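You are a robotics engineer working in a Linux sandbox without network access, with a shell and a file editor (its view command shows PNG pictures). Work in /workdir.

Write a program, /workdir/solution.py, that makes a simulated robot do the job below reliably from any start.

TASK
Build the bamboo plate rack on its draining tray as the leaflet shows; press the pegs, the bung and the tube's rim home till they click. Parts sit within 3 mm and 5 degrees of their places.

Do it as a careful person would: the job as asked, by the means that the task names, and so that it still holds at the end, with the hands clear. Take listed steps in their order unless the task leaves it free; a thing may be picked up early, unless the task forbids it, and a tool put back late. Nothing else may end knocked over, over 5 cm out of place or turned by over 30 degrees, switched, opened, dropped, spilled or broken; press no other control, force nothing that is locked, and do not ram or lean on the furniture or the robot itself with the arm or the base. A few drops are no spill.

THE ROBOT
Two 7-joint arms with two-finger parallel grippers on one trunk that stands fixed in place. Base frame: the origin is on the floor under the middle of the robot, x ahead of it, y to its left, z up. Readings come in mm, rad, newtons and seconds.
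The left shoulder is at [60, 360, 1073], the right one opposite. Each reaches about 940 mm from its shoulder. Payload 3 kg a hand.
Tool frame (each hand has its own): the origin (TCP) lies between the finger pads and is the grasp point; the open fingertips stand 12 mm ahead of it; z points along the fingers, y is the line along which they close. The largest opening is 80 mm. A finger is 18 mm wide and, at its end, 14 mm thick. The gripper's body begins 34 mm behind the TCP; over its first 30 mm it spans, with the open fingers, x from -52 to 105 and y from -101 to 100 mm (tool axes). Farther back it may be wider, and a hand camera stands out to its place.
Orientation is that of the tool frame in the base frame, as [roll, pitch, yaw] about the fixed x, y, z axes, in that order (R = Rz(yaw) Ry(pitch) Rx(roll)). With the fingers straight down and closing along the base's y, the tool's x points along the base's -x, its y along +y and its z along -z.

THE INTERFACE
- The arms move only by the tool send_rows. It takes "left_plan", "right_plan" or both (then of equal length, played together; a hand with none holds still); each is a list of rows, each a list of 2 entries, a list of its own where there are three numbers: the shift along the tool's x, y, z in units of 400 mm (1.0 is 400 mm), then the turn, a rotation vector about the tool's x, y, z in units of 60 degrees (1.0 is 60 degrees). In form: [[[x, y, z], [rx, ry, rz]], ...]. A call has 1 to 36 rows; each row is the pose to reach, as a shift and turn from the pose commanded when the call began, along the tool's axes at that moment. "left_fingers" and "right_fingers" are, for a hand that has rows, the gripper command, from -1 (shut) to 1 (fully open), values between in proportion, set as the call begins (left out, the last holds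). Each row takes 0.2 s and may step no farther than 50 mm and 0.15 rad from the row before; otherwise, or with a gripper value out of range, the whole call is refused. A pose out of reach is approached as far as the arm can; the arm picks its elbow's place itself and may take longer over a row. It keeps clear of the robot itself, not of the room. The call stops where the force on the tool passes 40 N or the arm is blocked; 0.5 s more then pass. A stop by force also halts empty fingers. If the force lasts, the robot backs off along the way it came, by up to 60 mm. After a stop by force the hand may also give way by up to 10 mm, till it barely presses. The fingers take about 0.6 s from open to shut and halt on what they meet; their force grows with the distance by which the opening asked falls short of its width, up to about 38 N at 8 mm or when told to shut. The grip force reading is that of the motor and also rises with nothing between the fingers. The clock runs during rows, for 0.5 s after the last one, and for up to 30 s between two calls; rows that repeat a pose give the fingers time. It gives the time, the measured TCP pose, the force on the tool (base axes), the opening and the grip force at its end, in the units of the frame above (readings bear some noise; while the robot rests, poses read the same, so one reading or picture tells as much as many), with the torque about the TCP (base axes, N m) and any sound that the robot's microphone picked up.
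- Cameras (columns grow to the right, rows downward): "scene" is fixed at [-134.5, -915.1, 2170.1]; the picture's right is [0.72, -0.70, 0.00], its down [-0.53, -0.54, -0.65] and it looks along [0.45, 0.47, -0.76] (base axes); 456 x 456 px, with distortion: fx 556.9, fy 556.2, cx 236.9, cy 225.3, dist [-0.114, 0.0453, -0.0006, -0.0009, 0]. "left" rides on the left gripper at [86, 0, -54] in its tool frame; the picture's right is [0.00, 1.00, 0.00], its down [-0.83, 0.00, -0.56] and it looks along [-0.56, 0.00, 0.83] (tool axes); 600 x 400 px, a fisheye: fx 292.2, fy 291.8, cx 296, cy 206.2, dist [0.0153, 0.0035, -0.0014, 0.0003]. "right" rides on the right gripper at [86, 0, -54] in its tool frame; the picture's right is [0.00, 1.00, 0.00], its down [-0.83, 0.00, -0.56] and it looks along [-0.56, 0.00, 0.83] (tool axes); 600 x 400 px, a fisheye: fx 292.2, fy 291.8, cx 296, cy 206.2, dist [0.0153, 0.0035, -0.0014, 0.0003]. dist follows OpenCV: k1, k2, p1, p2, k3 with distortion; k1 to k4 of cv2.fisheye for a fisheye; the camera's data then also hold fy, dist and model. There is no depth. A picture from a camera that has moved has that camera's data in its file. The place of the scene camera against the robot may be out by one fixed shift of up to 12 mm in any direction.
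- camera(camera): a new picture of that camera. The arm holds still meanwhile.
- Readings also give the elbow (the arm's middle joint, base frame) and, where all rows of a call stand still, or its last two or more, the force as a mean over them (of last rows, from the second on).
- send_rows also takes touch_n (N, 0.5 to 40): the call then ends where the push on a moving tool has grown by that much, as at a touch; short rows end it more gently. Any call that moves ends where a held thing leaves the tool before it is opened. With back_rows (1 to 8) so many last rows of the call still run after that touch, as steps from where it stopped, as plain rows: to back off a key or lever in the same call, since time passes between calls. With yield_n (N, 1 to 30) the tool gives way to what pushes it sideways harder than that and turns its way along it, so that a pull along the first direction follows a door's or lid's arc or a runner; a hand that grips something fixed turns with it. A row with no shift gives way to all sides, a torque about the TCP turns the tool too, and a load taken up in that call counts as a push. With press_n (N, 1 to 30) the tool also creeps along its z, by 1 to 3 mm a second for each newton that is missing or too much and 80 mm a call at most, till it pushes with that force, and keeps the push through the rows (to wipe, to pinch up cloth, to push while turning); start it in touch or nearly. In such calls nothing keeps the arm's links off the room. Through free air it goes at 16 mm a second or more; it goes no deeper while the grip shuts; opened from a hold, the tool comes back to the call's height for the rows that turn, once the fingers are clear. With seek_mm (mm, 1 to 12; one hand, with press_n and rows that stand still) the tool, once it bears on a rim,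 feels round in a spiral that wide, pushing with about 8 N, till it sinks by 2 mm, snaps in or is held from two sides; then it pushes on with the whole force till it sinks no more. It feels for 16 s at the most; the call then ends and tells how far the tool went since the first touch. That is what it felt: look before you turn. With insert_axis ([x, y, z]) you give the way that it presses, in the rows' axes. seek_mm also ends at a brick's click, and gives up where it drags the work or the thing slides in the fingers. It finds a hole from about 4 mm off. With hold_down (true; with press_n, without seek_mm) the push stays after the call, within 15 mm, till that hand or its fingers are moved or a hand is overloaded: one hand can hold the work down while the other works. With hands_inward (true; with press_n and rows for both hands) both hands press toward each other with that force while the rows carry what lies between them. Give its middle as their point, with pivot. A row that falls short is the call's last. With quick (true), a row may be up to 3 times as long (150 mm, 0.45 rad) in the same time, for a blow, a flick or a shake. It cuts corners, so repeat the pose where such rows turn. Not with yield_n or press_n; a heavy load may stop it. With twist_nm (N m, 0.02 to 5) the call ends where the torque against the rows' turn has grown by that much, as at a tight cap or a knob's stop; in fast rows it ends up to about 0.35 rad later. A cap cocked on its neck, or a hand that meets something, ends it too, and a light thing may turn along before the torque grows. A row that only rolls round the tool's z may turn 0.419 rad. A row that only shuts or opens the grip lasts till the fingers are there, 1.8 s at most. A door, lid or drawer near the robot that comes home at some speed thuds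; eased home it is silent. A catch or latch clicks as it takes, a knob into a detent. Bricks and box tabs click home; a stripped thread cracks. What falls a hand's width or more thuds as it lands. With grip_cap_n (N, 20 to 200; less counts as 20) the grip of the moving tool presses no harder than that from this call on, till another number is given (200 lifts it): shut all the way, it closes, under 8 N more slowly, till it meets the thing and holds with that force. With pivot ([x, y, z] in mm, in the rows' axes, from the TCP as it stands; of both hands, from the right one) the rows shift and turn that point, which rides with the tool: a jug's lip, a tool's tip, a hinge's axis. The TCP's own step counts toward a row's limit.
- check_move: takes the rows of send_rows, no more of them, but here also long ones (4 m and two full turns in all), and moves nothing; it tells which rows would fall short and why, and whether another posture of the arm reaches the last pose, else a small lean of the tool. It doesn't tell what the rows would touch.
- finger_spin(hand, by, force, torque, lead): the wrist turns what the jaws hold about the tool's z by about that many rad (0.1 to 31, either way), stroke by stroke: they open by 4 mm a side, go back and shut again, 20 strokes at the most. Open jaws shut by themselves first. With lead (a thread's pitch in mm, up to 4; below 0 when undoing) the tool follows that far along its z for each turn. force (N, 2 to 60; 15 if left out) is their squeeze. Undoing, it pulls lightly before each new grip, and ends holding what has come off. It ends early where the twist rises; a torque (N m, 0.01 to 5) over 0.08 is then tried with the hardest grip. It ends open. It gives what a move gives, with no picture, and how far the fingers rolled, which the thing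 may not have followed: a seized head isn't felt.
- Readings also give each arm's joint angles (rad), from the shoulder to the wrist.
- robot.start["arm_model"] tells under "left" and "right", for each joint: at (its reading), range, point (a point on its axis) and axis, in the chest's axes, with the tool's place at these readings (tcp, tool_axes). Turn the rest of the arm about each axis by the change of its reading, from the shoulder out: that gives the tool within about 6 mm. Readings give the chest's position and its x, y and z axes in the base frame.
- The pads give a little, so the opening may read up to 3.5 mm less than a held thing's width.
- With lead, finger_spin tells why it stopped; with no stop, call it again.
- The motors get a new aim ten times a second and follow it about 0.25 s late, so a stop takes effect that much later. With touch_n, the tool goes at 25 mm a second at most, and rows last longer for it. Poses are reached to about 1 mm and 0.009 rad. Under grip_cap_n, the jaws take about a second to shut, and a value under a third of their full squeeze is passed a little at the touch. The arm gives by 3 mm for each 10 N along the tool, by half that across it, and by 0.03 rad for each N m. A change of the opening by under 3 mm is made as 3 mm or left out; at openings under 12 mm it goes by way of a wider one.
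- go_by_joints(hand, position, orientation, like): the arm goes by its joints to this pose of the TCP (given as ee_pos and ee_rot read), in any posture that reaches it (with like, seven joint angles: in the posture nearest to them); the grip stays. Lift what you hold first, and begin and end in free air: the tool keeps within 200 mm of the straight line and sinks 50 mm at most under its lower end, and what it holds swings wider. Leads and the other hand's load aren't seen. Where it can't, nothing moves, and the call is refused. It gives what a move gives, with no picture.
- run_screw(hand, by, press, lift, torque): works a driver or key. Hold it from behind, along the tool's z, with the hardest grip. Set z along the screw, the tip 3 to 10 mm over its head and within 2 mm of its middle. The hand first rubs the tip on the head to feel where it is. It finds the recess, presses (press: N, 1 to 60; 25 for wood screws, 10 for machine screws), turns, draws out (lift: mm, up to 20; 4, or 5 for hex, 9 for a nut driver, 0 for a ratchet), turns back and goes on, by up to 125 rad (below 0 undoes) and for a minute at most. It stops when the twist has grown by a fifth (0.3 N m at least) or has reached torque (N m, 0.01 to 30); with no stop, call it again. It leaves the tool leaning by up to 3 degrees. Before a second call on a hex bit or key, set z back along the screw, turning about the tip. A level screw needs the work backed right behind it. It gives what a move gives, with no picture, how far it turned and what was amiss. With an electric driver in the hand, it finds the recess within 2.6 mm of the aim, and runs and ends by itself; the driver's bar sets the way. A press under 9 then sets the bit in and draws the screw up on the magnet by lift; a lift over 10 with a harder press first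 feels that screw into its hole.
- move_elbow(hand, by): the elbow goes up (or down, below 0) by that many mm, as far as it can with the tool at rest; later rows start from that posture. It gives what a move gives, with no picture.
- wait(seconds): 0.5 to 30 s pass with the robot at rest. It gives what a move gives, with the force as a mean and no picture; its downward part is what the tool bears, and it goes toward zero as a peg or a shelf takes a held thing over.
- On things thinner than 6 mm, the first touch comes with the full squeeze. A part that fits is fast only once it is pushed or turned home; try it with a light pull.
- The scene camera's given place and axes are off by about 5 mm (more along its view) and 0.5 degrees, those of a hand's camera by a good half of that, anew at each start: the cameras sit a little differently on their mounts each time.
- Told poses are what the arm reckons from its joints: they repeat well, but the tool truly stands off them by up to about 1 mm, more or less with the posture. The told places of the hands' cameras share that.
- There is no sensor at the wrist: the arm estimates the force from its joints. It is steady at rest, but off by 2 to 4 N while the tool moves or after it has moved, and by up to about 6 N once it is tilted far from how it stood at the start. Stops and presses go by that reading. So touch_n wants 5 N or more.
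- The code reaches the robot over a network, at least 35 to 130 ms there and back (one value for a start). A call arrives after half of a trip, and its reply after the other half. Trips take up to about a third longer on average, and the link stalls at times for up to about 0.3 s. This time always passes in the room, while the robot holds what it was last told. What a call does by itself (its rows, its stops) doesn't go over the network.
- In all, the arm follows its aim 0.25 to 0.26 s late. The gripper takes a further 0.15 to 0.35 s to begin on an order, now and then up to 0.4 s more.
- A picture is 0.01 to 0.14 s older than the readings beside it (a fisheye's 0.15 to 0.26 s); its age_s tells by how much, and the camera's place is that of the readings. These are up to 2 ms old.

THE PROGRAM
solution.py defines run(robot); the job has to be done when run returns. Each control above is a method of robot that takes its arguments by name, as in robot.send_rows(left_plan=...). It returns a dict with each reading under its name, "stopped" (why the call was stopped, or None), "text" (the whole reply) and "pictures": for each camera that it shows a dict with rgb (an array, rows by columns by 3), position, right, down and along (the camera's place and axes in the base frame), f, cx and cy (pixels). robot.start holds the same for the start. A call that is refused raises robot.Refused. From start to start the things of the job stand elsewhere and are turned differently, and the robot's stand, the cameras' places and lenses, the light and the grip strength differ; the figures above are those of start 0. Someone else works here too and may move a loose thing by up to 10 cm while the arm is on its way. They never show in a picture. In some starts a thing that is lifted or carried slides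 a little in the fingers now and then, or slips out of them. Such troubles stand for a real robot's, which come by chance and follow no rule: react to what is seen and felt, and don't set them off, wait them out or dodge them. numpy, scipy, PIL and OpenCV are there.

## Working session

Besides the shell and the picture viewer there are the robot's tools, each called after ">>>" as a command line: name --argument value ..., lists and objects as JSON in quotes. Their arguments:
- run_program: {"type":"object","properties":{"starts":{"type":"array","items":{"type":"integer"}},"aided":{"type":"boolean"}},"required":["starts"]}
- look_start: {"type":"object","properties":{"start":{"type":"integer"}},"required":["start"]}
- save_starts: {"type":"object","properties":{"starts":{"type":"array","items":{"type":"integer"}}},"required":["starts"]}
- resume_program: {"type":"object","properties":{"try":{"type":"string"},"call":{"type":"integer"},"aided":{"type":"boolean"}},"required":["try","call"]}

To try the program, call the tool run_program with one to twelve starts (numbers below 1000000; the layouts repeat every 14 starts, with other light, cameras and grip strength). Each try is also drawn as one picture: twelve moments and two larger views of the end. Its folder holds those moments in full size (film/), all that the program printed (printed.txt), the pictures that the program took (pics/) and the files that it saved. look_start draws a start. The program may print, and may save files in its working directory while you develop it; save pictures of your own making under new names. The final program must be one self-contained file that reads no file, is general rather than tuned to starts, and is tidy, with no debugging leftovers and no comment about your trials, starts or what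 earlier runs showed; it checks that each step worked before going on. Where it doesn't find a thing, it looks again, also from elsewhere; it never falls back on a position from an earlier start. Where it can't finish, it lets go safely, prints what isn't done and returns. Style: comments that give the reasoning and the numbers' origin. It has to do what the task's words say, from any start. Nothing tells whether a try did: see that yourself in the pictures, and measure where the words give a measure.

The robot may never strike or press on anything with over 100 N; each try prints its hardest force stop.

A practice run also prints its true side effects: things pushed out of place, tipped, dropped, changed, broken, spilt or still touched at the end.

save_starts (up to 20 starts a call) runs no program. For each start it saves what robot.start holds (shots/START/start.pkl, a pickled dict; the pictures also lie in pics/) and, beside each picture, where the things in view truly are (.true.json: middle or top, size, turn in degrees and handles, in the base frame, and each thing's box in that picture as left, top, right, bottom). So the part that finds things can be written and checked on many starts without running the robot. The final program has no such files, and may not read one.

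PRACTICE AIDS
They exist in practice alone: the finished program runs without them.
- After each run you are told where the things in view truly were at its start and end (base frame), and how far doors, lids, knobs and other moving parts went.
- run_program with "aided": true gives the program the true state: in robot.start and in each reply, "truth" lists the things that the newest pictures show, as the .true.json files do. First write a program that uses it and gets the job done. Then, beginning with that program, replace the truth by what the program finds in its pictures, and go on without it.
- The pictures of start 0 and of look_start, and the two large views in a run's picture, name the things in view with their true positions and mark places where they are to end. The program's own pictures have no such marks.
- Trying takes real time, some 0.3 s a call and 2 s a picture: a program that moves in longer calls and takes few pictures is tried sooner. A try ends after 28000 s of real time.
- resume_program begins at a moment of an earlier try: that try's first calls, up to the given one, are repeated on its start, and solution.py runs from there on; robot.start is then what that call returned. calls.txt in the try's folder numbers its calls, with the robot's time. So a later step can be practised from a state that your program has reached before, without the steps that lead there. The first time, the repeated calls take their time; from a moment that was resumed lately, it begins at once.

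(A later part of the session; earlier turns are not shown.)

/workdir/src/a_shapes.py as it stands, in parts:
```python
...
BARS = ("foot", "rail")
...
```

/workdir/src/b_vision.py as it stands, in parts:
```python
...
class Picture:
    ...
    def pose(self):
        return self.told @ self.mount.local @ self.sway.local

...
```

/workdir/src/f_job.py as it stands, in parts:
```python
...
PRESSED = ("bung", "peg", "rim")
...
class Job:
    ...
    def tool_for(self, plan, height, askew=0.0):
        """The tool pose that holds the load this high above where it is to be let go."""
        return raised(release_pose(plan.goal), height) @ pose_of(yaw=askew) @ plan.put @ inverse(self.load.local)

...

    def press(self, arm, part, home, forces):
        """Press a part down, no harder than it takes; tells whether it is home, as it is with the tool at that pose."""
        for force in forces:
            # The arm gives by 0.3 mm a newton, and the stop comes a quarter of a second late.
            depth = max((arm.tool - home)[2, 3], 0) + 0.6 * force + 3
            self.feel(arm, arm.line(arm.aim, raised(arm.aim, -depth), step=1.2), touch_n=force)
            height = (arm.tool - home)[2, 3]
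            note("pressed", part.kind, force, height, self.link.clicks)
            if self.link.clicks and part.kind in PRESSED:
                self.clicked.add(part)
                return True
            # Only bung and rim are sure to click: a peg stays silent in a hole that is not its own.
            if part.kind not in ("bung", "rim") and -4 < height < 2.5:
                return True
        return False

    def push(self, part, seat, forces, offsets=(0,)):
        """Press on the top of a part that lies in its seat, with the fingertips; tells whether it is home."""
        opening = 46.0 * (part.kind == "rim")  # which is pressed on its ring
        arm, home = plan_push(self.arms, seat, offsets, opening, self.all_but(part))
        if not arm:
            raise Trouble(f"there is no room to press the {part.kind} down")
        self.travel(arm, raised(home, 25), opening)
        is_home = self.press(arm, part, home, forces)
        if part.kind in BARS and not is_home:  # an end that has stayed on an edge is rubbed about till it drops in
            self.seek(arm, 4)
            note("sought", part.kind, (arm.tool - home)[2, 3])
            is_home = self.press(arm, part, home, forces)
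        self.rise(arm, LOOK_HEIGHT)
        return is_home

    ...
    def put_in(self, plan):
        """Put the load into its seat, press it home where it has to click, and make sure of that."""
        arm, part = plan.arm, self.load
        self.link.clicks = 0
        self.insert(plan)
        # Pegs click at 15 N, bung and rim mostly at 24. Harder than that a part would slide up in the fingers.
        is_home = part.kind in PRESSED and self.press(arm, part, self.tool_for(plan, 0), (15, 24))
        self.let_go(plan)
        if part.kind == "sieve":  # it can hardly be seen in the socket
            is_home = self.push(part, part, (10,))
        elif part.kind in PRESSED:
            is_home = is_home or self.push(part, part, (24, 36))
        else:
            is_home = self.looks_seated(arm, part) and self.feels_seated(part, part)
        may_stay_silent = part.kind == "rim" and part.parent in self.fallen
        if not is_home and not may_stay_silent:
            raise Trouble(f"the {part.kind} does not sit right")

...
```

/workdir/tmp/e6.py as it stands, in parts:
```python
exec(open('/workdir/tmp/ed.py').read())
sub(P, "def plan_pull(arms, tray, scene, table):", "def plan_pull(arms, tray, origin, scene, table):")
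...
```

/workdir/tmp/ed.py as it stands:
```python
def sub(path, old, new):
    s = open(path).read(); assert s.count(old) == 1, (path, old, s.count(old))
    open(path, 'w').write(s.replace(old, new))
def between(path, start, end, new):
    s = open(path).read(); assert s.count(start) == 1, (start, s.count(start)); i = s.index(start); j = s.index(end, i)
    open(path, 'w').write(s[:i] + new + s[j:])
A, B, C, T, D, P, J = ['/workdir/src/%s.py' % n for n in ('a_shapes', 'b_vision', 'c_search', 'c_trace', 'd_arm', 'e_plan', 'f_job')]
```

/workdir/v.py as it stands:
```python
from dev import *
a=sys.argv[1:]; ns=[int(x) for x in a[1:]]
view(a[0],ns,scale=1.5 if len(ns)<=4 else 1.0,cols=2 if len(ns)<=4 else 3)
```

>>> run_program --starts '[106,107,108,109,110,111,112,113,114,115,116,117]'

```text
start 106: the program ran to its end; ended at 1090 s after 463 calls; force stops 0; side effects: none; picture: runs/051_start106/film.png
truly, at the start (base frame, mm): draining tray middle [758.0, 36.0, 751.0], turned -91.0 degrees; rack foot middle [849.0, 274.0, 752.0], turned -6.0 degrees; rack rail middle [786.0, 376.0, 751.0], turned 1.0 degrees; rack foot middle [650.0, 332.0, 752.0], turned -4.0 degrees; rack rail middle [703.0, 469.0, 751.0], turned 17.0 degrees; drain sieve middle [699.0, -350.0, 744.0], turned -119.0 degrees; chopstick tube middle [819.0, -418.0, 792.0], turned 54.0 degrees; rack peg middle [672.0, -173.0, 784.0], turned -90.0 degrees; rack peg middle [716.0, -173.0, 784.0], turned -90.0 degrees; rack peg middle [760.0, -173.0, 784.0], turned -90.0 degrees; rack peg middle [804.0, -173.0, 784.0], turned -90.0 degrees; rack peg middle [848.0, -173.0, 784.0], turned -90.0 degrees; rack peg middle [672.0, -217.0, 784.0], turned -90.0 degrees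; rack peg middle [716.0, -217.0, 784.0], turned -90.0 degrees; rack peg middle [760.0, -217.0, 784.0], turned -90.0 degrees; rack peg middle [804.0, -217.0, 784.0], turned -90.0 degrees
truly, at the end (base frame, mm): draining tray middle [762.0, 32.0, 751.0], turned -91.0 degrees; rack foot middle [761.0, -26.0, 756.0], turned -1.0 degrees; rack rail middle [801.0, 69.0, 765.0], turned -91.0 degrees; rack foot middle [765.0, 166.0, 756.0], turned -1.0 degrees; rack rail middle [725.0, 70.0, 765.0], turned -91.0 degrees; chopstick tube middle [794.0, -90.0, 805.0], turned -49.0 degrees; rack peg middle [802.0, 141.0, 804.0], turned -75.0 degrees; rack peg middle [801.0, 105.0, 804.0], turned 0.0 degrees; rack peg middle [801.0, 69.0, 804.0], turned -1.0 degrees; rack peg middle [800.0, 33.0, 804.0], turned -46.0 degrees; rack peg middle [799.0, -3.0, 804.0], turned -46.0 degrees; rack peg middle [727.0, 142.0, 804.0], turned -61.0 degrees; rack peg middle [726.0, 106.0, 804.0], turned 14.0 degrees; rack peg middle [725.0, 70.0, 804.0], turned -76.0 degrees; rack peg middle [724.0, 35.0, 804.0], turned -76.0 degrees; rack peg middle [724.0, -2.0, 804.0], turned -106.0 degrees
The rack is built.

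start 107: the program ran to its end; ended at 1029 s after 437 calls; force stops 0; side effects: none; picture: runs/051_start107/film.png
truly, at the start (base frame, mm): draining tray middle [744.0, -44.0, 751.0], turned 99.0 degrees; rack foot middle [699.0, 420.0, 752.0], turned 114.0 degrees; rack rail middle [678.0, 245.0, 751.0], turned 0.0 degrees; rack foot middle [829.0, 173.0, 752.0], turned 2.0 degrees; rack rail middle [762.0, 289.0, 751.0], turned 3.0 degrees; drain sieve middle [570.0, -227.0, 744.0], turned -149.0 degrees; chopstick tube middle [929.0, -390.0, 792.0], turned -138.0 degrees; rack peg middle [631.0, -323.0, 784.0], turned -97.0 degrees; rack peg middle [675.0, -328.0, 784.0], turned -97.0 degrees; rack peg middle [718.0, -334.0, 784.0], turned -97.0 degrees; rack peg middle [762.0, -340.0, 784.0], turned -97.0 degrees; rack peg middle [806.0, -345.0, 784.0], turned -97.0 degrees; rack peg middle [625.0, -366.0, 784.0], turned -97.0 degrees; rack peg middle [669.0, -372.0, 784.0], turned -97.0 degrees; rack peg middle [713.0, -378.0, 784.0], turned -97.0 degrees; rack peg middle [756.0, -383.0, 784.0], turned -97.0 degrees
truly, at the end (base frame, mm): draining tray middle [744.0, -45.0, 751.0], turned 99.0 degrees; rack foot middle [734.0, 13.0, 756.0], turned -171.0 degrees; rack rail middle [711.0, -88.0, 765.0], turned -81.0 degrees; rack foot middle [763.0, -177.0, 756.0], turned 9.0 degrees; rack rail middle [786.0, -77.0, 765.0], turned -81.0 degrees; drain sieve middle [692.0, 71.0, 748.0], turned -156.0 degrees; chopstick tube middle [691.0, 70.0, 805.0], turned -146.0 degrees; rack peg middle [775.0, -5.0, 804.0], turned -96.0 degrees; rack peg middle [780.0, -41.0, 804.0], turned -96.0 degrees; rack peg middle [786.0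, -76.0, 804.0], turned -97.0 degrees; rack peg middle [791.0, -112.0, 805.0], turned -96.0 degrees; rack peg middle [797.0, -148.0, 804.0], turned -96.0 degrees; rack peg middle [700.0, -17.0, 804.0], turned -96.0 degrees; rack peg middle [705.0, -52.0, 804.0], turned -96.0 degrees; rack peg middle [711.0, -88.0, 804.0], turned -96.0 degrees; rack peg middle [716.0, -123.0, 804.0], turned -96.0 degrees
The rack is built.

start 108: the program ran to its end; ended at 953 s after 425 calls; force stops 0; side effects: none; picture: runs/051_start108/film.png
truly, at the start (base frame, mm): draining tray middle [788.0, 2.0, 751.0], turned -78.0 degrees; rack foot middle [774.0, 240.0, 752.0], turned 3.0 degrees; rack rail middle [690.0, 491.0, 751.0], turned -17.0 degrees; rack foot middle [615.0, 227.0, 752.0], turned -80.0 degrees; rack rail middle [820.0, 343.0, 751.0], turned 170.0 degrees; drain sieve middle [603.0, -461.0, 744.0], turned 57.0 degrees; chopstick tube middle [844.0, -416.0, 792.0], turned -60.0 degrees; rack peg middle [636.0, -227.0, 784.0], turned -92.0 degrees; rack peg middle [680.0, -228.0, 784.0], turned -92.0 degrees; rack peg middle [724.0, -230.0, 784.0], turned -92.0 degrees; rack peg middle [768.0, -231.0, 784.0], turned -92.0 degrees; rack peg middle [812.0, -232.0, 784.0], turned -92.0 degrees; rack peg middle [635.0, -271.0, 784.0], turned -92.0 degrees; rack peg middle [679.0, -272.0, 784.0], turned -92.0 degrees; rack peg middle [723.0, -274.0, 784.0], turned -92.0 degrees; rack peg middle [767.0, -275.0, 784.0], turned -92.0 degrees
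truly, at the end (base frame, mm): draining tray middle [757.0, 1.0, 751.0], turned -78.0 degrees; rack foot middle [728.0, 131.0, 756.0], turned 12.0 degrees; rack rail middle [785.0, 45.0, 765.0], turned -78.0 degrees; rack foot middle [768.0, -56.0, 756.0], turned -168.0 degrees; rack rail middle [711.0, 29.0, 765.0], turned 102.0 degrees; drain sieve middle [816.0, -110.0, 748.0], turned 69.0 degrees; chopstick tube middle [815.0, -111.0, 805.0], turned -63.0 degrees; rack peg middle [770.0, 116.0, 804.0], turned -63.0 degrees; rack peg middle [777.0, 80.0, 804.0], turned 12.0 degrees; rack peg middle [785.0, 45.0, 805.0], turned -3.0 degrees; rack peg middle [792.0, 10.0, 804.0], turned -3.0 degrees; rack peg middle [800.0, -25.0, 804.0], turned -78.0 degrees; rack peg middle [726.0, -41.0, 804.0], turned -92.0 degrees; rack peg middle [719.0, -6.0, 804.0], turned -92.0 degrees; rack peg middle [711.0, 29.0, 804.0], turned -92.0 degrees; rack peg middle [703.0, 64.0, 804.0], turned -93.0 degrees
The rack is built.

start 109: the program ran to its end; ended at 1322 s after 586 calls; force stops 0; side effects: none; picture: runs/051_start109/film.png
truly, at the start (base frame, mm): draining tray middle [766.0, -76.0, 751.0], turned 174.0 degrees; rack foot middle [650.0, 157.0, 752.0], turned 53.0 degrees; rack rail middle [841.0, 336.0, 751.0], turned -177.0 degrees; rack foot middle [809.0, 220.0, 752.0], turned -33.0 degrees; rack rail middle [674.0, 420.0, 751.0], turned 15.0 degrees; drain sieve middle [684.0, -437.0, 744.0], turned 36.0 degrees; chopstick tube middle [771.0, -439.0, 792.0], turned -71.0 degrees; rack peg middle [610.0, -285.0, 784.0], turned -74.0 degrees; rack peg middle [652.0, -273.0, 784.0], turned -74.0 degrees; rack peg middle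 [694.0, -261.0, 784.0], turned -74.0 degrees; rack peg middle [737.0, -249.0, 784.0], turned -74.0 degrees; rack peg middle [779.0, -237.0, 784.0], turned -74.0 degrees; rack peg middle [622.0, -328.0, 784.0], turned -74.0 degrees; rack peg middle [664.0, -316.0, 784.0], turned -74.0 degrees; rack peg middle [706.0, -303.0, 784.0], turned -74.0 degrees; rack peg middle [749.0, -291.0, 784.0], turned -74.0 degrees
truly, at the end (base frame, mm): draining tray middle [729.0, -101.0, 751.0], turned 174.0 degrees; rack foot middle [863.0, -114.0, 756.0], turned 84.0 degrees; rack rail middle [663.0, 149.0, 751.0], turned -166.0 degrees; rack foot middle [672.0, -95.0, 756.0], turned -95.0 degrees; rack rail middle [764.0, -142.0, 765.0], turned 174.0 degrees; drain sieve middle [684.0, -437.0, 744.0], turned 36.0 degrees; chopstick tube middle [771.0, -439.0, 792.0], turned -71.0 degrees; rack peg middle [835.0, -149.0, 804.0], turned -81.0 degrees; rack peg middle [699.0, 158.0, 792.0], turned -59.0 degrees; rack peg middle [694.0, -260.0, 784.0], turned -74.0 degrees; rack peg middle [736.0, -248.0, 784.0], turned -74.0 degrees; rack peg middle [778.0, -236.0, 784.0], turned -74.0 degrees; rack peg middle [733.0, 167.0, 790.0], turned -31.0 degrees; rack peg middle [799.0, -146.0, 804.0], turned -81.0 degrees; rack peg middle [764.0, -142.0, 804.0], turned -81.0 degrees; rack peg middle [728.0, -139.0, 804.0], turned -81.0 degrees
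Not finished: the peg is not where it was.
Still to be fitted: 1 x tube, 1 x rim, 1 x sieve, 4 x peg

start 110: the program ran to its end; ended at 1152 s after 495 calls; force stops 0; side effects: none; picture: runs/051_start110/film.png
truly, at the start (base frame, mm): draining tray middle [764.0, 93.0, 751.0], turned -8.0 degrees; rack foot middle [636.0, 330.0, 752.0], turned -16.0 degrees; rack rail middle [816.0, 408.0, 751.0], turned -177.0 degrees; rack foot middle [876.0, 313.0, 752.0], turned 165.0 degrees; rack rail middle [797.0, 484.0, 751.0], turned 15.0 degrees; drain sieve middle [921.0, -418.0, 744.0], turned -144.0 degrees; chopstick tube middle [957.0, -329.0, 792.0], turned 111.0 degrees; rack peg middle [670.0, -199.0, 784.0], turned -92.0 degrees; rack peg middle [714.0, -201.0, 784.0], turned -92.0 degrees; rack peg middle [758.0, -203.0, 784.0], turned -92.0 degrees; rack peg middle [802.0, -204.0, 784.0], turned -92.0 degrees; rack peg middle [845.0, -206.0, 784.0], turned -92.0 degrees; rack peg middle [668.0, -243.0, 784.0], turned -92.0 degrees; rack peg middle [712.0, -245.0, 784.0], turned -92.0 degrees; rack peg middle [756.0, -247.0, 784.0], turned -92.0 degrees; rack peg middle [800.0, -248.0, 784.0], turned -92.0 degrees
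truly, at the end (base frame, mm): draining tray middle [729.0, 124.0, 751.0], turned -9.0 degrees; rack foot middle [598.0, 145.0, 756.0], turned -99.0 degrees; rack rail middle [698.0, 167.0, 765.0], turned 171.0 degrees; rack foot middle [787.0, 115.0, 756.0], turned 81.0 degrees; rack rail middle [687.0, 92.0, 765.0], turned -9.0 degrees; chopstick tube middle [856.0, 139.0, 805.0], turned 116.0 degrees; rack peg middle [770.0, 156.0, 804.0], turned -69.0 degrees; rack peg middle [734.0, 161.0, 804.0], turned -24.0 degrees; rack peg middle [698.0, 167.0, 804.0], turned -40.0 degrees; rack peg middle [663.0, 173.0, 805.0], turned -69.0 degrees; rack peg middle [627.0, 178.0, 804.0], turned -84.0 degrees; rack peg middle [616.0, 103.0, 804.0], turned -84.0 degrees; rack peg middle [651.0, 97.0, 804.0], turned -99.0 degrees; rack peg middle [687.0, 92.0, 804.0], turned -99.0 degrees; rack peg middle [722.0, 86.0, 804.0], turned -69.0 degrees; rack peg middle [758.0, 81.0, 804.0], turned -70.0 degrees
The rack is built.

start 111: the program ran to its end; ended at 667 s after 284 calls; force stops 0; side effects: none; picture: runs/051_start111/film.png
truly, at the start (base frame, mm): draining tray middle [747.0, -4.0, 751.0], turned -88.0 degrees; rack foot middle [750.0, 208.0, 752.0], turned 10.0 degrees; rack rail middle [821.0, 347.0, 751.0], turned -5.0 degrees; rack foot middle [875.0, 280.0, 752.0], turned 7.0 degrees; rack rail middle [674.0, 502.0, 751.0], turned 146.0 degrees; drain sieve middle [586.0, -444.0, 744.0], turned -50.0 degrees; chopstick tube middle [769.0, -429.0, 792.0], turned -165.0 degrees; rack peg middle [685.0, -287.0, 784.0], turned -76.0 degrees; rack peg middle [728.0, -276.0, 784.0], turned -76.0 degrees; rack peg middle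 [771.0, -266.0, 784.0], turned -76.0 degrees; rack peg middle [813.0, -255.0, 784.0], turned -76.0 degrees; rack peg middle [856.0, -245.0, 784.0], turned -76.0 degrees; rack peg middle [696.0, -330.0, 784.0], turned -76.0 degrees; rack peg middle [738.0, -319.0, 784.0], turned -76.0 degrees; rack peg middle [781.0, -309.0, 784.0], turned -76.0 degrees; rack peg middle [824.0, -298.0, 784.0], turned -76.0 degrees
truly, at the end (base frame, mm): draining tray middle [748.0, -4.0, 751.0], turned -88.0 degrees; rack foot middle [743.0, 130.0, 756.0], turned 2.0 degrees; rack rail middle [709.0, 32.0, 765.0], turned -88.0 degrees; rack foot middle [750.0, -62.0, 756.0], turned 2.0 degrees; rack rail middle [784.0, 35.0, 765.0], turned 92.0 degrees; drain sieve middle [586.0, -444.0, 744.0], turned -50.0 degrees; chopstick tube middle [769.0, -429.0, 792.0], turned -165.0 degrees; rack peg middle [786.0, -37.0, 804.0], turned 2.0 degrees; rack peg middle [728.0, -276.0, 784.0], turned -76.0 degrees; rack peg middle [771.0, -266.0, 784.0], turned -76.0 degrees; rack peg middle [814.0, -255.0, 784.0], turned -76.0 degrees; rack peg middle [884.0, -19.0, 747.0], turned -10.0 degrees; rack peg middle [696.0, -329.0, 784.0], turned -76.0 degrees; rack peg middle [739.0, -319.0, 784.0], turned -76.0 degrees; rack peg middle [782.0, -308.0, 784.0], turned -76.0 degrees; rack peg middle [824.0, -298.0, 784.0], turned -76.0 degrees
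Not finished: no hand can take the peg.
Still to be fitted: 1 x tube, 1 x rim, 1 x sieve, 9 x peg

start 112: the program ran to its end; ended at 1046 s after 440 calls; force stops 0; side effects: none; picture: runs/051_start112/film.png
truly, at the start (base frame, mm): draining tray middle [781.0, -101.0, 751.0], turned -109.0 degrees; rack foot middle [652.0, 159.0, 752.0], turned -179.0 degrees; rack rail middle [743.0, 415.0, 751.0], turned 12.0 degrees; rack foot middle [771.0, 211.0, 752.0], turned 169.0 degrees; rack rail middle [684.0, 320.0, 751.0], turned -165.0 degrees; drain sieve middle [923.0, -425.0, 744.0], turned 175.0 degrees; chopstick tube middle [851.0, -526.0, 792.0], turned 49.0 degrees; rack peg middle [651.0, -349.0, 784.0], turned -82.0 degrees; rack peg middle [694.0, -343.0, 784.0], turned -82.0 degrees; rack peg middle [738.0, -336.0, 784.0], turned -82.0 degrees; rack peg middle [781.0, -330.0, 784.0], turned -82.0 degrees; rack peg middle [825.0, -323.0, 784.0], turned -82.0 degrees; rack peg middle [657.0, -393.0, 784.0], turned -82.0 degrees; rack peg middle [701.0, -386.0, 784.0], turned -82.0 degrees; rack peg middle [744.0, -380.0, 784.0], turned -82.0 degrees; rack peg middle [788.0, -373.0, 784.0], turned -82.0 degrees
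truly, at the end (base frame, mm): draining tray middle [782.0, -98.0, 751.0], turned -109.0 degrees; rack foot middle [824.0, 29.0, 756.0], turned 161.0 degrees; rack rail middle [757.0, -50.0, 765.0], turned -109.0 degrees; rack foot middle [763.0, -153.0, 756.0], turned 161.0 degrees; rack rail middle [830.0, -74.0, 765.0], turned -109.0 degrees; drain sieve middle [776.0, -223.0, 748.0], turned -38.0 degrees; chopstick tube middle [775.0, -225.0, 805.0], turned 46.0 degrees; rack peg middle [853.0, -6.0, 804.0], turned -4.0 degrees; rack peg middle [841.0, -40.0, 804.0], turned -48.0 degrees; rack peg middle [830.0, -74.0, 804.0], turned -63.0 degrees; rack peg middle [818.0, -108.0, 804.0], turned -65.0 degrees; rack peg middle [734.0, -118.0, 804.0], turned -79.0 degrees; rack peg middle [780.0, 18.0, 804.0], turned -79.0 degrees; rack peg middle [769.0, -16.0, 804.0], turned -80.0 degrees; rack peg middle [757.0, -50.0, 804.0], turned -79.0 degrees; rack peg middle [746.0, -84.0, 804.0], turned -79.0 degrees
The rack is built.

start 113: the program ran to its end; ended at 1021 s after 443 calls; force stops 0; side effects: none; picture: runs/051_start113/film.png
truly, at the start (base frame, mm): draining tray middle [749.0, -100.0, 751.0], turned -88.0 degrees; rack foot middle [597.0, 28.0, 752.0], turned -105.0 degrees; rack rail middle [793.0, 184.0, 751.0], turned -8.0 degrees; rack foot middle [735.0, 126.0, 752.0], turned 2.0 degrees; rack rail middle [888.0, 377.0, 751.0], turned -147.0 degrees; drain sieve middle [562.0, -290.0, 744.0], turned -8.0 degrees; chopstick tube middle [705.0, -525.0, 792.0], turned -17.0 degrees; rack peg middle [684.0, -311.0, 784.0], turned -95.0 degrees; rack peg middle [728.0, -315.0, 784.0], turned -95.0 degrees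; rack peg middle [772.0, -318.0, 784.0], turned -95.0 degrees; rack peg middle [816.0, -322.0, 784.0], turned -95.0 degrees; rack peg middle [860.0, -326.0, 784.0], turned -95.0 degrees; rack peg middle [681.0, -355.0, 784.0], turned -95.0 degrees; rack peg middle [725.0, -359.0, 784.0], turned -95.0 degrees; rack peg middle [769.0, -362.0, 784.0], turned -95.0 degrees; rack peg middle [812.0, -366.0, 784.0], turned -95.0 degrees
truly, at the end (base frame, mm): draining tray middle [748.0, -101.0, 751.0], turned -88.0 degrees; rack foot middle [750.0, -159.0, 756.0], turned -178.0 degrees; rack rail middle [784.0, -62.0, 765.0], turned -88.0 degrees; rack foot middle [743.0, 32.0, 756.0], turned 2.0 degrees; rack rail middle [708.0, -65.0, 765.0], turned 92.0 degrees; chopstick tube middle [786.0, -222.0, 805.0], turned -14.0 degrees; rack peg middle [782.0, 10.0, 804.0], turned -59.0 degrees; rack peg middle [783.0, -26.0, 804.0], turned -103.0 degrees; rack peg middle [708.0, -64.0, 804.0], turned -87.0 degrees; rack peg middle [707.0, -29.0, 804.0], turned -104.0 degrees; rack peg middle [787.0, -134.0, 804.0], turned 62.0 degrees; rack peg middle [711.0, -137.0, 804.0], turned -85.0 degrees; rack peg middle [710.0, -102.0, 804.0], turned -88.0 degrees; rack peg middle [784.0, -62.0, 804.0], turned -103.0 degrees; rack peg middle [786.0, -98.0, 804.0], turned -103.0 degrees; rack peg middle [705.0, 7.0, 804.0], turned -88.0 degrees
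The rack is built.

start 114: the program ran to its end; ended at 1093 s after 503 calls; force stops 0; side effects: none; picture: runs/051_start114/film.png
truly, at the start (base frame, mm): draining tray middle [762.0, -68.0, 751.0], turned -91.0 degrees; rack foot middle [601.0, 42.0, 752.0], turned -105.0 degrees; rack rail middle [754.0, 314.0, 751.0], turned 0.0 degrees; rack foot middle [833.0, 207.0, 752.0], turned 55.0 degrees; rack rail middle [731.0, 464.0, 751.0], turned -19.0 degrees; drain sieve middle [580.0, -150.0, 744.0], turned 30.0 degrees; chopstick tube middle [629.0, -369.0, 792.0], turned -37.0 degrees; rack peg middle [740.0, -285.0, 784.0], turned -91.0 degrees; rack peg middle [784.0, -285.0, 784.0], turned -91.0 degrees; rack peg middle [828.0, -286.0, 784.0], turned -91.0 degrees; rack peg middle [872.0, -287.0, 784.0], turned -91.0 degrees; rack peg middle [916.0, -287.0, 784.0], turned -91.0 degrees; rack peg middle [739.0, -328.0, 784.0], turned -91.0 degrees; rack peg middle [783.0, -329.0, 784.0], turned -91.0 degrees; rack peg middle [827.0, -330.0, 784.0], turned -91.0 degrees; rack peg middle [871.0, -331.0, 784.0], turned -91.0 degrees
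truly, at the end (base frame, mm): draining tray middle [764.0, -66.0, 751.0], turned -91.0 degrees; rack foot middle [766.0, 67.0, 756.0], turned 179.0 degrees; rack rail middle [727.0, -28.0, 765.0], turned -91.0 degrees; rack foot middle [764.0, -125.0, 756.0], turned -1.0 degrees; rack rail middle [803.0, -29.0, 765.0], turned -91.0 degrees; drain sieve middle [796.0, -189.0, 748.0], turned 29.0 degrees; chopstick tube middle [795.0, -189.0, 805.0], turned -36.0 degrees; rack peg middle [804.0, 43.0, 804.0], turned -16.0 degrees; rack peg middle [803.0, 7.0, 804.0], turned -31.0 degrees; rack peg middle [803.0, -29.0, 804.0], turned -46.0 degrees; rack peg middle [803.0, -65.0, 804.0], turned -121.0 degrees; rack peg middle [802.0, -101.0, 804.0], turned 44.0 degrees; rack peg middle [728.0, 44.0, 804.0], turned -91.0 degrees; rack peg middle [728.0, 8.0, 804.0], turned -105.0 degrees; rack peg middle [727.0, -28.0, 804.0], turned -76.0 degrees; rack peg middle [727.0, -64.0, 804.0], turned 44.0 degrees
The rack is built.

start 115: the program ran to its end; ended at 858 s after 338 calls; force stops 0; side effects: rack peg0 on the floor; picture: runs/051_start115/film.png
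truly, at the start (base frame, mm): draining tray middle [761.0, -61.0, 751.0], turned -87.0 degrees; rack foot middle [853.0, 146.0, 752.0], turned -173.0 degrees; rack rail middle [821.0, 428.0, 751.0], turned 162.0 degrees; rack foot middle [707.0, 293.0, 752.0], turned 1.0 degrees; rack rail middle [921.0, 244.0, 751.0], turned 11.0 degrees; drain sieve middle [638.0, -488.0, 744.0], turned 161.0 degrees; chopstick tube middle [882.0, -451.0, 792.0], turned -58.0 degrees; rack peg middle [649.0, -273.0, 784.0], turned -106.0 degrees; rack peg middle [691.0, -286.0, 784.0], turned -106.0 degrees; rack peg middle [734.0, -298.0, 784.0], turned -106.0 degrees; rack peg middle [776.0, -311.0, 784.0], turned -106.0 degrees; rack peg middle [818.0, -323.0, 784.0], turned -106.0 degrees; rack peg middle [637.0, -316.0, 784.0], turned -106.0 degrees; rack peg middle [679.0, -328.0, 784.0], turned -106.0 degrees; rack peg middle [721.0, -341.0, 784.0], turned -106.0 degrees; rack peg middle [763.0, -353.0, 784.0], turned -106.0 degrees
truly, at the end (base frame, mm): draining tray middle [761.0, -60.0, 751.0], turned -88.0 degrees; rack foot middle [763.0, -118.0, 756.0], turned -178.0 degrees; rack rail middle [797.0, -20.0, 765.0], turned 93.0 degrees; rack foot middle [755.0, 74.0, 756.0], turned -178.0 degrees; rack rail middle [721.0, -23.0, 765.0], turned -87.0 degrees; drain sieve middle [638.0, -488.0, 744.0], turned 161.0 degrees; chopstick tube middle [882.0, -451.0, 792.0], turned -58.0 degrees; rack peg middle [483.0, -134.0, 7.0], turned 125.0 degrees; rack peg middle [691.0, -286.0, 784.0], turned -106.0 degrees; rack peg middle [734.0, -299.0, 784.0], turned -106.0 degrees; rack peg middle [776.0, -311.0, 784.0], turned -106.0 degrees; rack peg middle [818.0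, -323.0, 784.0], turned -106.0 degrees; rack peg middle [637.0, -316.0, 784.0], turned -106.0 degrees; rack peg middle [679.0, -328.0, 784.0], turned -106.0 degrees; rack peg middle [721.0, -341.0, 784.0], turned -106.0 degrees; rack peg middle [763.0, -353.0, 784.0], turned -106.0 degrees
Not finished: the fingers did not close on what they should.
Still to be fitted: 1 x tube, 1 x rim, 1 x sieve, 10 x peg

start 116: the program ran to its end; ended at 1069 s after 448 calls; force stops 0; side effects: none; picture: runs/051_start116/film.png
truly, at the start (base frame, mm): draining tray middle [763.0, -51.0, 751.0], turned -179.0 degrees; rack foot middle [832.0, 93.0, 752.0], turned -3.0 degrees; rack rail middle [760.0, 245.0, 751.0], turned 0.0 degrees; rack foot middle [609.0, 151.0, 752.0], turned 151.0 degrees; rack rail middle [711.0, 373.0, 751.0], turned 135.0 degrees; drain sieve middle [583.0, -537.0, 744.0], turned -25.0 degrees; chopstick tube middle [892.0, -231.0, 792.0], turned -20.0 degrees; rack peg middle [717.0, -385.0, 784.0], turned -68.0 degrees; rack peg middle [758.0, -368.0, 784.0], turned -68.0 degrees; rack peg middle [799.0, -352.0, 784.0], turned -68.0 degrees; rack peg middle [839.0, -335.0, 784.0], turned -68.0 degrees; rack peg middle [880.0, -318.0, 784.0], turned -68.0 degrees; rack peg middle [734.0, -426.0, 784.0], turned -68.0 degrees; rack peg middle [775.0, -409.0, 784.0], turned -68.0 degrees; rack peg middle [816.0, -392.0, 784.0], turned -68.0 degrees; rack peg middle [856.0, -376.0, 784.0], turned -68.0 degrees
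truly, at the end (base frame, mm): draining tray middle [724.0, -65.0, 751.0], turned -179.0 degrees; rack foot middle [666.0, -66.0, 756.0], turned 92.0 degrees; rack rail middle [763.0, -101.0, 765.0], turned 1.0 degrees; rack foot middle [858.0, -61.0, 756.0], turned -88.0 degrees; rack rail middle [760.0, -25.0, 765.0], turned -178.0 degrees; chopstick tube middle [602.0, -102.0, 805.0], turned -22.0 degrees; rack peg middle [691.0, -103.0, 804.0], turned -73.0 degrees; rack peg middle [796.0, -24.0, 804.0], turned -58.0 degrees; rack peg middle [760.0, -25.0, 804.0], turned -73.0 degrees; rack peg middle [799.0, -100.0, 804.0], turned -103.0 degrees; rack peg middle [688.0, -27.0, 804.0], turned -148.0 degrees; rack peg middle [832.0, -23.0, 804.0], turned -58.0 degrees; rack peg middle [727.0, -102.0, 804.0], turned -73.0 degrees; rack peg middle [763.0, -101.0, 804.0], turned -73.0 degrees; rack peg middle [724.0, -26.0, 804.0], turned -73.0 degrees; rack peg middle [835.0, -99.0, 804.0], turned -58.0 degrees
The rack is built.

start 117: the program ran to its end; ended at 978 s after 426 calls; force stops 0; side effects: none; picture: runs/051_start117/film.png
truly, at the start (base frame, mm): draining tray middle [701.0, 44.0, 751.0], turned -97.0 degrees; rack foot middle [713.0, 278.0, 752.0], turned 1.0 degrees; rack rail middle [898.0, 141.0, 751.0], turned 104.0 degrees; rack foot middle [829.0, 367.0, 752.0], turned 19.0 degrees; rack rail middle [671.0, 472.0, 751.0], turned 68.0 degrees; drain sieve middle [564.0, -224.0, 744.0], turned 99.0 degrees; chopstick tube middle [744.0, -371.0, 792.0], turned 99.0 degrees; rack peg middle [664.0, -192.0, 784.0], turned -96.0 degrees; rack peg middle [707.0, -196.0, 784.0], turned -96.0 degrees; rack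 peg middle [751.0, -201.0, 784.0], turned -96.0 degrees; rack peg middle [795.0, -205.0, 784.0], turned -96.0 degrees; rack peg middle [839.0, -210.0, 784.0], turned -96.0 degrees; rack peg middle [659.0, -236.0, 784.0], turned -96.0 degrees; rack peg middle [703.0, -240.0, 784.0], turned -96.0 degrees; rack peg middle [747.0, -245.0, 784.0], turned -96.0 degrees; rack peg middle [791.0, -249.0, 784.0], turned -96.0 degrees
truly, at the end (base frame, mm): draining tray middle [702.0, 43.0, 751.0], turned -98.0 degrees; rack foot middle [720.0, 175.0, 756.0], turned -8.0 degrees; rack rail middle [669.0, 85.0, 765.0], turned -98.0 degrees; rack foot middle [694.0, -15.0, 756.0], turned -8.0 degrees; rack rail middle [745.0, 75.0, 765.0], turned 82.0 degrees; chopstick tube middle [720.0, -82.0, 805.0], turned 92.0 degrees; rack peg middle [735.0, 3.0, 804.0], turned -68.0 degrees; rack peg middle [740.0, 39.0, 804.0], turned -97.0 degrees; rack peg middle [745.0, 75.0, 804.0], turned -52.0 degrees; rack peg middle [749.0, 111.0, 804.0], turned -53.0 degrees; rack peg middle [754.0, 146.0, 804.0], turned -68.0 degrees; rack peg middle [678.0, 156.0, 804.0], turned -98.0 degrees; rack peg middle [674.0, 121.0, 804.0], turned -114.0 degrees; rack peg middle [669.0, 85.0, 804.0], turned -83.0 degrees; rack peg middle [664.0, 49.0, 804.0], turned -83.0 degrees; rack peg middle [659.0, 14.0, 804.0], turned -98.0 degrees
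The rack is built.
```

```bash
cd /workdir; for s in 109 111 115; do ./st 051_start$s | sed -E 's/ poke-?[01]\.[0-9]+//g; s/ \([0-9. ]+\)//g' | cut -c1-1700; done
```

```text
051_start109 pull left [-40.7 -23.5   0. ] [-40.   -93.5   19.98] | buR 7.8 7.0 9.1 7.8 7.5 9.4 7.3 2.7 !24 | foR 4.9 0.4 poke5.62 ~-0.38 | foL <foot slip> {[808.17 218.89 752. ] [ 0. -0. 1.] pic124} | foL 1.1 poke6.64 ~0.64 | raL 0.6 | raL <rail is not where it was> {[812.76 386.1 751.01] [-0. 0. 1.] pic191} | raL 0.4 | pe*5 | peR 16.6 12.1 6.5 !15 | peR 11.2 6.4 | peR 3.6 4.0 5.7 7.8 <peg does not go in> down18.40 {LOST [700. 160. 779.25] [-0. 0. 1.] pic406} {LOST [700. 160. 779.25] [-0. 0. 1.] pic432} <peg is nowhere to be seen> {LOST [700. 160. 779.25] [-0. 0. 1.] pic441} {LOST [700. 160. 779.25] [-0. 0. 1.] pic467} <peg is nowhere to be seen> {LOST [700. 160. 779.25] [-0. 0. 1.] pic476} {LOST [700. 160. 779.25] [-0. 0. 1.] pic502} <peg is nowhere to be seen> {LOST [700. 160. 779.25] [-0. 0. 1.] pic511} {LOST [700. 160. 779.25] [-0. 0. 1.] pic534} <peg is nowhere to be seen> {LOST [700. 160. 779.25] [-0. 0. 1.] pic546} {LOST [700. 160. 779.25] [-0. 0. 1.] pic569} <peg is nowhere to be seen> {[732.18 165.71 788.07] [0.01 0.01 1. ] pic581} | peL <peg is not where it was> CRASH
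051_start111 buR 7.0 2.2 !24 | foL <foot slip> {[745.67 100.78 755.5 ] [ 0. -0. 1.] pic66} | foL -0.3 | foL <foot slip> {[849.5 223.15 752. ] [-0. -0. 1.] pic102} | foL 0.7 poke6.42 ~0.82 | raL 0.4 | raL 0.6 | peR 12.0 -0.1 | pe*1 | peR <peg slip> {[885.26 -17.94 746.43] [-1. 0.01 -0. ] pic236} DRAGpeg None <no hand can take peg> {[885.41 -17.77 746.43] [-1. 0.01 -0. ] pic245} DRAGpeg None <no hand can take peg> {[885.32 -17.91 746.43] [-1. 0.01 0. ] pic254} DRAGpeg None <no hand can take peg> {[885.5 -18.06 746.43] [-1. 0.01 0. ] pic263} DRAGpeg None <no hand can take peg> {[885.33 -17.79 746.43] [-1. 0.01 0. ] pic272} DRAGpeg None <no hand can take peg> {[885.25 -17.86 746.43] [-1. 0.01 0. ] pic281} DRAGpeg None <no hand can take peg> CRASH
051_start115 buR 7.8 7.1 7.7 8.9 7.6 9.4 8.5 3.0 !24 | foL <foot slip> {[707.4 289.85 752. ] [0. 0. 1.] pic82} | foL 0.4 | foL 0.5 | raL 0.4 | raL 6.0 0.5 | peR <peg slip> {LOST [ 637.96 -202.41 779.26] [-0. 0. 1.] pic204} {[ 876.28 -440.79 829.22] [ 0.31 0. -0.95] pic230} | peR>rest <peg is not where it was> {[ 874.53 -439.68 829.22] [ 0.31 0. -0.95] pic243} | peR>rest <fingers did not close on what they should> {[ 872.86 -438.82 829.22] [ 0.31 0. -0.95] pic260} | peR>rest <fingers did not close on what they should> {[ 872.95 -438.53 829.22] [ 0.31 0. -0.95] pic277} | peR>rest <fingers did not close on what they should> {LOST [ 873.01 -438.58 829.22] [ 0.31 0. -0.95] pic294} {LOST [ 873.01 -438.58 829.22] [ 0.31 0. -0.95] pic320} <peg is nowhere to be seen> {[ 872.9 -438.55 829.22] [ 0.31 0. -0.95] pic329} | peR>rest <fingers did not close on what they should> CRASH
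```

```bash
cd /workdir; n=$(grep -n "^PEG.*False" runs/051_start109/log.txt | head -1 | cut -d: -f1); sed -n "$((n-12)),$((n+22))p" runs/051_start109/log.txt | grep -vE "view|fits" | sed 's/  */ /g' | cut -c1-200; echo; grep -h -B6 "^PEG.*False" runs/04[5-9]*/log.txt runs/05*/log.txt | grep "^pressed" | awk '{printf "%s/%s ",$3,$4}'; echo; grep -h -B6 "^PEG.*True" runs/04[5-9]*/log.txt runs/05*/log.txt | grep "^pressed" | awk '{printf "%s %.0f\n",$3,$4*2}' | sort | uniq -c | awk '{printf "%s@%s:%s ",$2,$3/2,$1}'
```

```text
 #343 t814.1 send r n9 {'touch_n': 10} p[808.5 -64.4 848.1] F[0.4 0.6 1.2] q3=0.31 gap12.2 
sight peg ([-0.04 -0.17 0. ] [ 0.08 -0.04 -0. ]) ([-0.06 -0.27 -0. ] [ 0. 0. -0.12]) (0.89 16.21) (0.90 567.88) pic344
 #345 t816.2 send r n4 {'touch_n': 12} p[808.6 -64.6 843.2] F[0.7 1.8 0.9] q3=0.31 gap12.2 
 #346 t818.6 send r n17 {'touch_n': 7} p[808.5 -63.8 839.7] F[0.5 0.9 1.7] q3=0.30 gap12.2 stopped in row 9 (right hand): TOUCH
tap peg 11.20 [0.59 5.97] [0.38 6.22]
 #347 t820.0 send r n4 {'touch_n': 12} p[807.9 -71. 842. ] F[ 0.3 0. -0.8] q3=0.30 gap12.2 
 #348 t822.9 send r n17 {'touch_n': 7} p[808. -70.7 834.2] F[-0.4 0.7 0.4] q3=0.30 gap12.2 stopped in row 11 (right hand): TOUCH
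tap peg 6.40 [0. 0.] [ 0.07 -0.17]
 #349 t825.9 send r n16 {'touch_n': 15} p[808. -70.1 830. ] F[0.5 0.3 1.1] q3=0.30 gap12.2 stopped in row 12 (right hand): TOUCH
pressed peg 15 2.20 0
 #350 t827.7 send r n5 {'fingers': -0.47} p[808.2 -70.1 830.4] F[0.9 0. 1.6] q3=0.30 gap21.1 
 #351 t829.2 send r n4 p[807.6 -70.2 875.5] F[-0.5 0.7 0.2] q3=0.32 gap21.1 
PEG 1 3 False
plan peg right 0.06 [159.35 20. 0. ] [159.35 20. 0. ] [ 0. 0. 64.35] [772.27 -66.56 803.25] [-0. 0. 1.] True
 #352 t831.0 send r n5 {'fingers': -0.47} p[807.6 -70.1 874.4] F[0.1 1. 0.2] q3=0.32 gap21.1 
refit tray True ([ 0.34 -0.17 0. ] [ 0. -0. 0.01]) pic353
 #354 t832.6 send r n2 p[807.8 -69.9 860.1] F[-0.1 -0.4 0.9] q3=0.31 gap21.1 
 #355 t834.8 send r n8 {'touch_n': 10} p[807.5 -70.1 828.9] F[-0.7 0.7 1.7] q3=0.29 gap21.1 
 #356 t836.9 send r n5 {'fingers': -1.0} p[807.4 -70.2 828.9] F[-0.8 0.5 1.6] q3=0.29 gap12.2 
gripped 12.20 ([-0.03 0.42 -0.59] [-0.08 0. 0.31])
 #357 t840.0 send r n11 p[766.7 -37.5 874.1] F[-0.8 1.5 0.6] q3=0.31 gap12.2 
refit tray True ([-0.1 0.47 -0. ] [ 0. -0. 0.02]) pic358
held peg 0.20 ([0.16 0.46 0.19] [ 0.03 -0.04 0. ]) pic358
sight peg ([-0.25 0.16 0.01] [-0.05 -0.08 -0. ]) ([ 0.28 0.12 -0. ] [-0. 0. -0.01]) (0.17 23.59) (0.50 793.82) pic358

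15/-0.10 15/-0.10 15/-0.01 15/-0.30 15/-0.30 15/-0.21 15/-0.30 15/-0.10 15/-0.30 15/-0.59 15/-0.21 15/-0.10 15/-0.10 15/-0.50 15/-0.10 15/-0.00 15/-0.10 15/-0.20 15/-0.29 15/-0.10 15/0.00 15/-0.09 15/-0.00 15/-0.20 15/-0.40 15/0.10 15/-0.09 15/-0.30 15/-0.30 15/-0.30 15/-0.30 15/-0.30 15/-0.31 15/0.20 15/-0.30 15/-0.00 15/-0.31 15/-0.30 15/-0.20 15/0.00 15/0.20 15/2.20 15/-0.30 15/-0.20 15/-0.10 15/-0.20 15/-0.20 
15@0:238 15@-0.5:264 15@-1:5 15@0:27 15@1.5:1 15@2:8 15@2.5:16 15@3:7 15@3.5:5 24@0:2 24@-0.5:4 24@-1:2 
```

```bash
cd /workdir; cat > tmp/e1.py <<'EOF'
exec(open('tmp/ed.py').read())
between(J, '    def press(self', '        for force in forces:', '''    def press(self, arm, part, home, forces, slack):
        """Press a part down, no harder than it takes; tells whether it is home, as it is with the tool at that pose."""
''')
sub(J, 'and -4 < height < 2.5:', 'and -4 < height < slack:')
sub(J, '''        is_home = self.press(arm, part, home, forces)
        if part.kind in BARS''', '''        is_home = self.press(arm, part, home, forces, slack=2.5)
        if part.kind in BARS''')
sub(J, '''            is_home = self.press(arm, part, home, forces)
''', '''            is_home = self.press(arm, part, home, forces, slack=2.5)
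''')
sub(J, '''        is_home = part.kind in PRESSED and self.press(arm, part, self.tool_for(plan, 0), (15, 24))''',
'''        # A peg's height has just been felt, so it is known well enough to tell the 2 mm that it lacks before a click.
        is_home = part.kind in PRESSED and self.press(arm, part, self.tool_for(plan, 0), (15, 24), slack=0.8)''')
EOF
python3 tmp/e1.py; grep -B3 "SLIPPED peg" runs/051_start111/log.txt runs/051_start115/log.txt | sed 's/  */ /g' | cut -c1-200; ./py v.py 051_start111 230 232 234 236
```

```text
runs/051_start111/log.txt- view (1.59 0.31) 24.71 19.97
runs/051_start111/log.txt- view (0.82 0.45) 28.12 1.71
runs/051_start111/log.txt- #227 t549.9 send r n20 p[865.1 -35. 849.3] F[1.3 2.2 0.6] q3=0.27 gap0.0 stopped in row 19 (right hand): the held thing left the tool; the commanded pose is now the measured
runs/051_start111/log.txt:SLIPPED peg [864.98 -35.41 779.27]
--
runs/051_start115/log.txt- view (1.04 0.29) 26.19 13.20
runs/051_start115/log.txt- view (1.00 0.40) 27.52 0.28
runs/051_start115/log.txt- #194 t483.3 send r n20 p[ 637.8 -202.5 837.3] F[-1.4 -0.1 0. ] q3=-0.08 gap0.0 stopped in row 10 (right hand): the held thing left the tool; the commanded pose is now the me
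runs/051_start115/log.txt:SLIPPED peg [ 637.96 -202.41 779.26]
```

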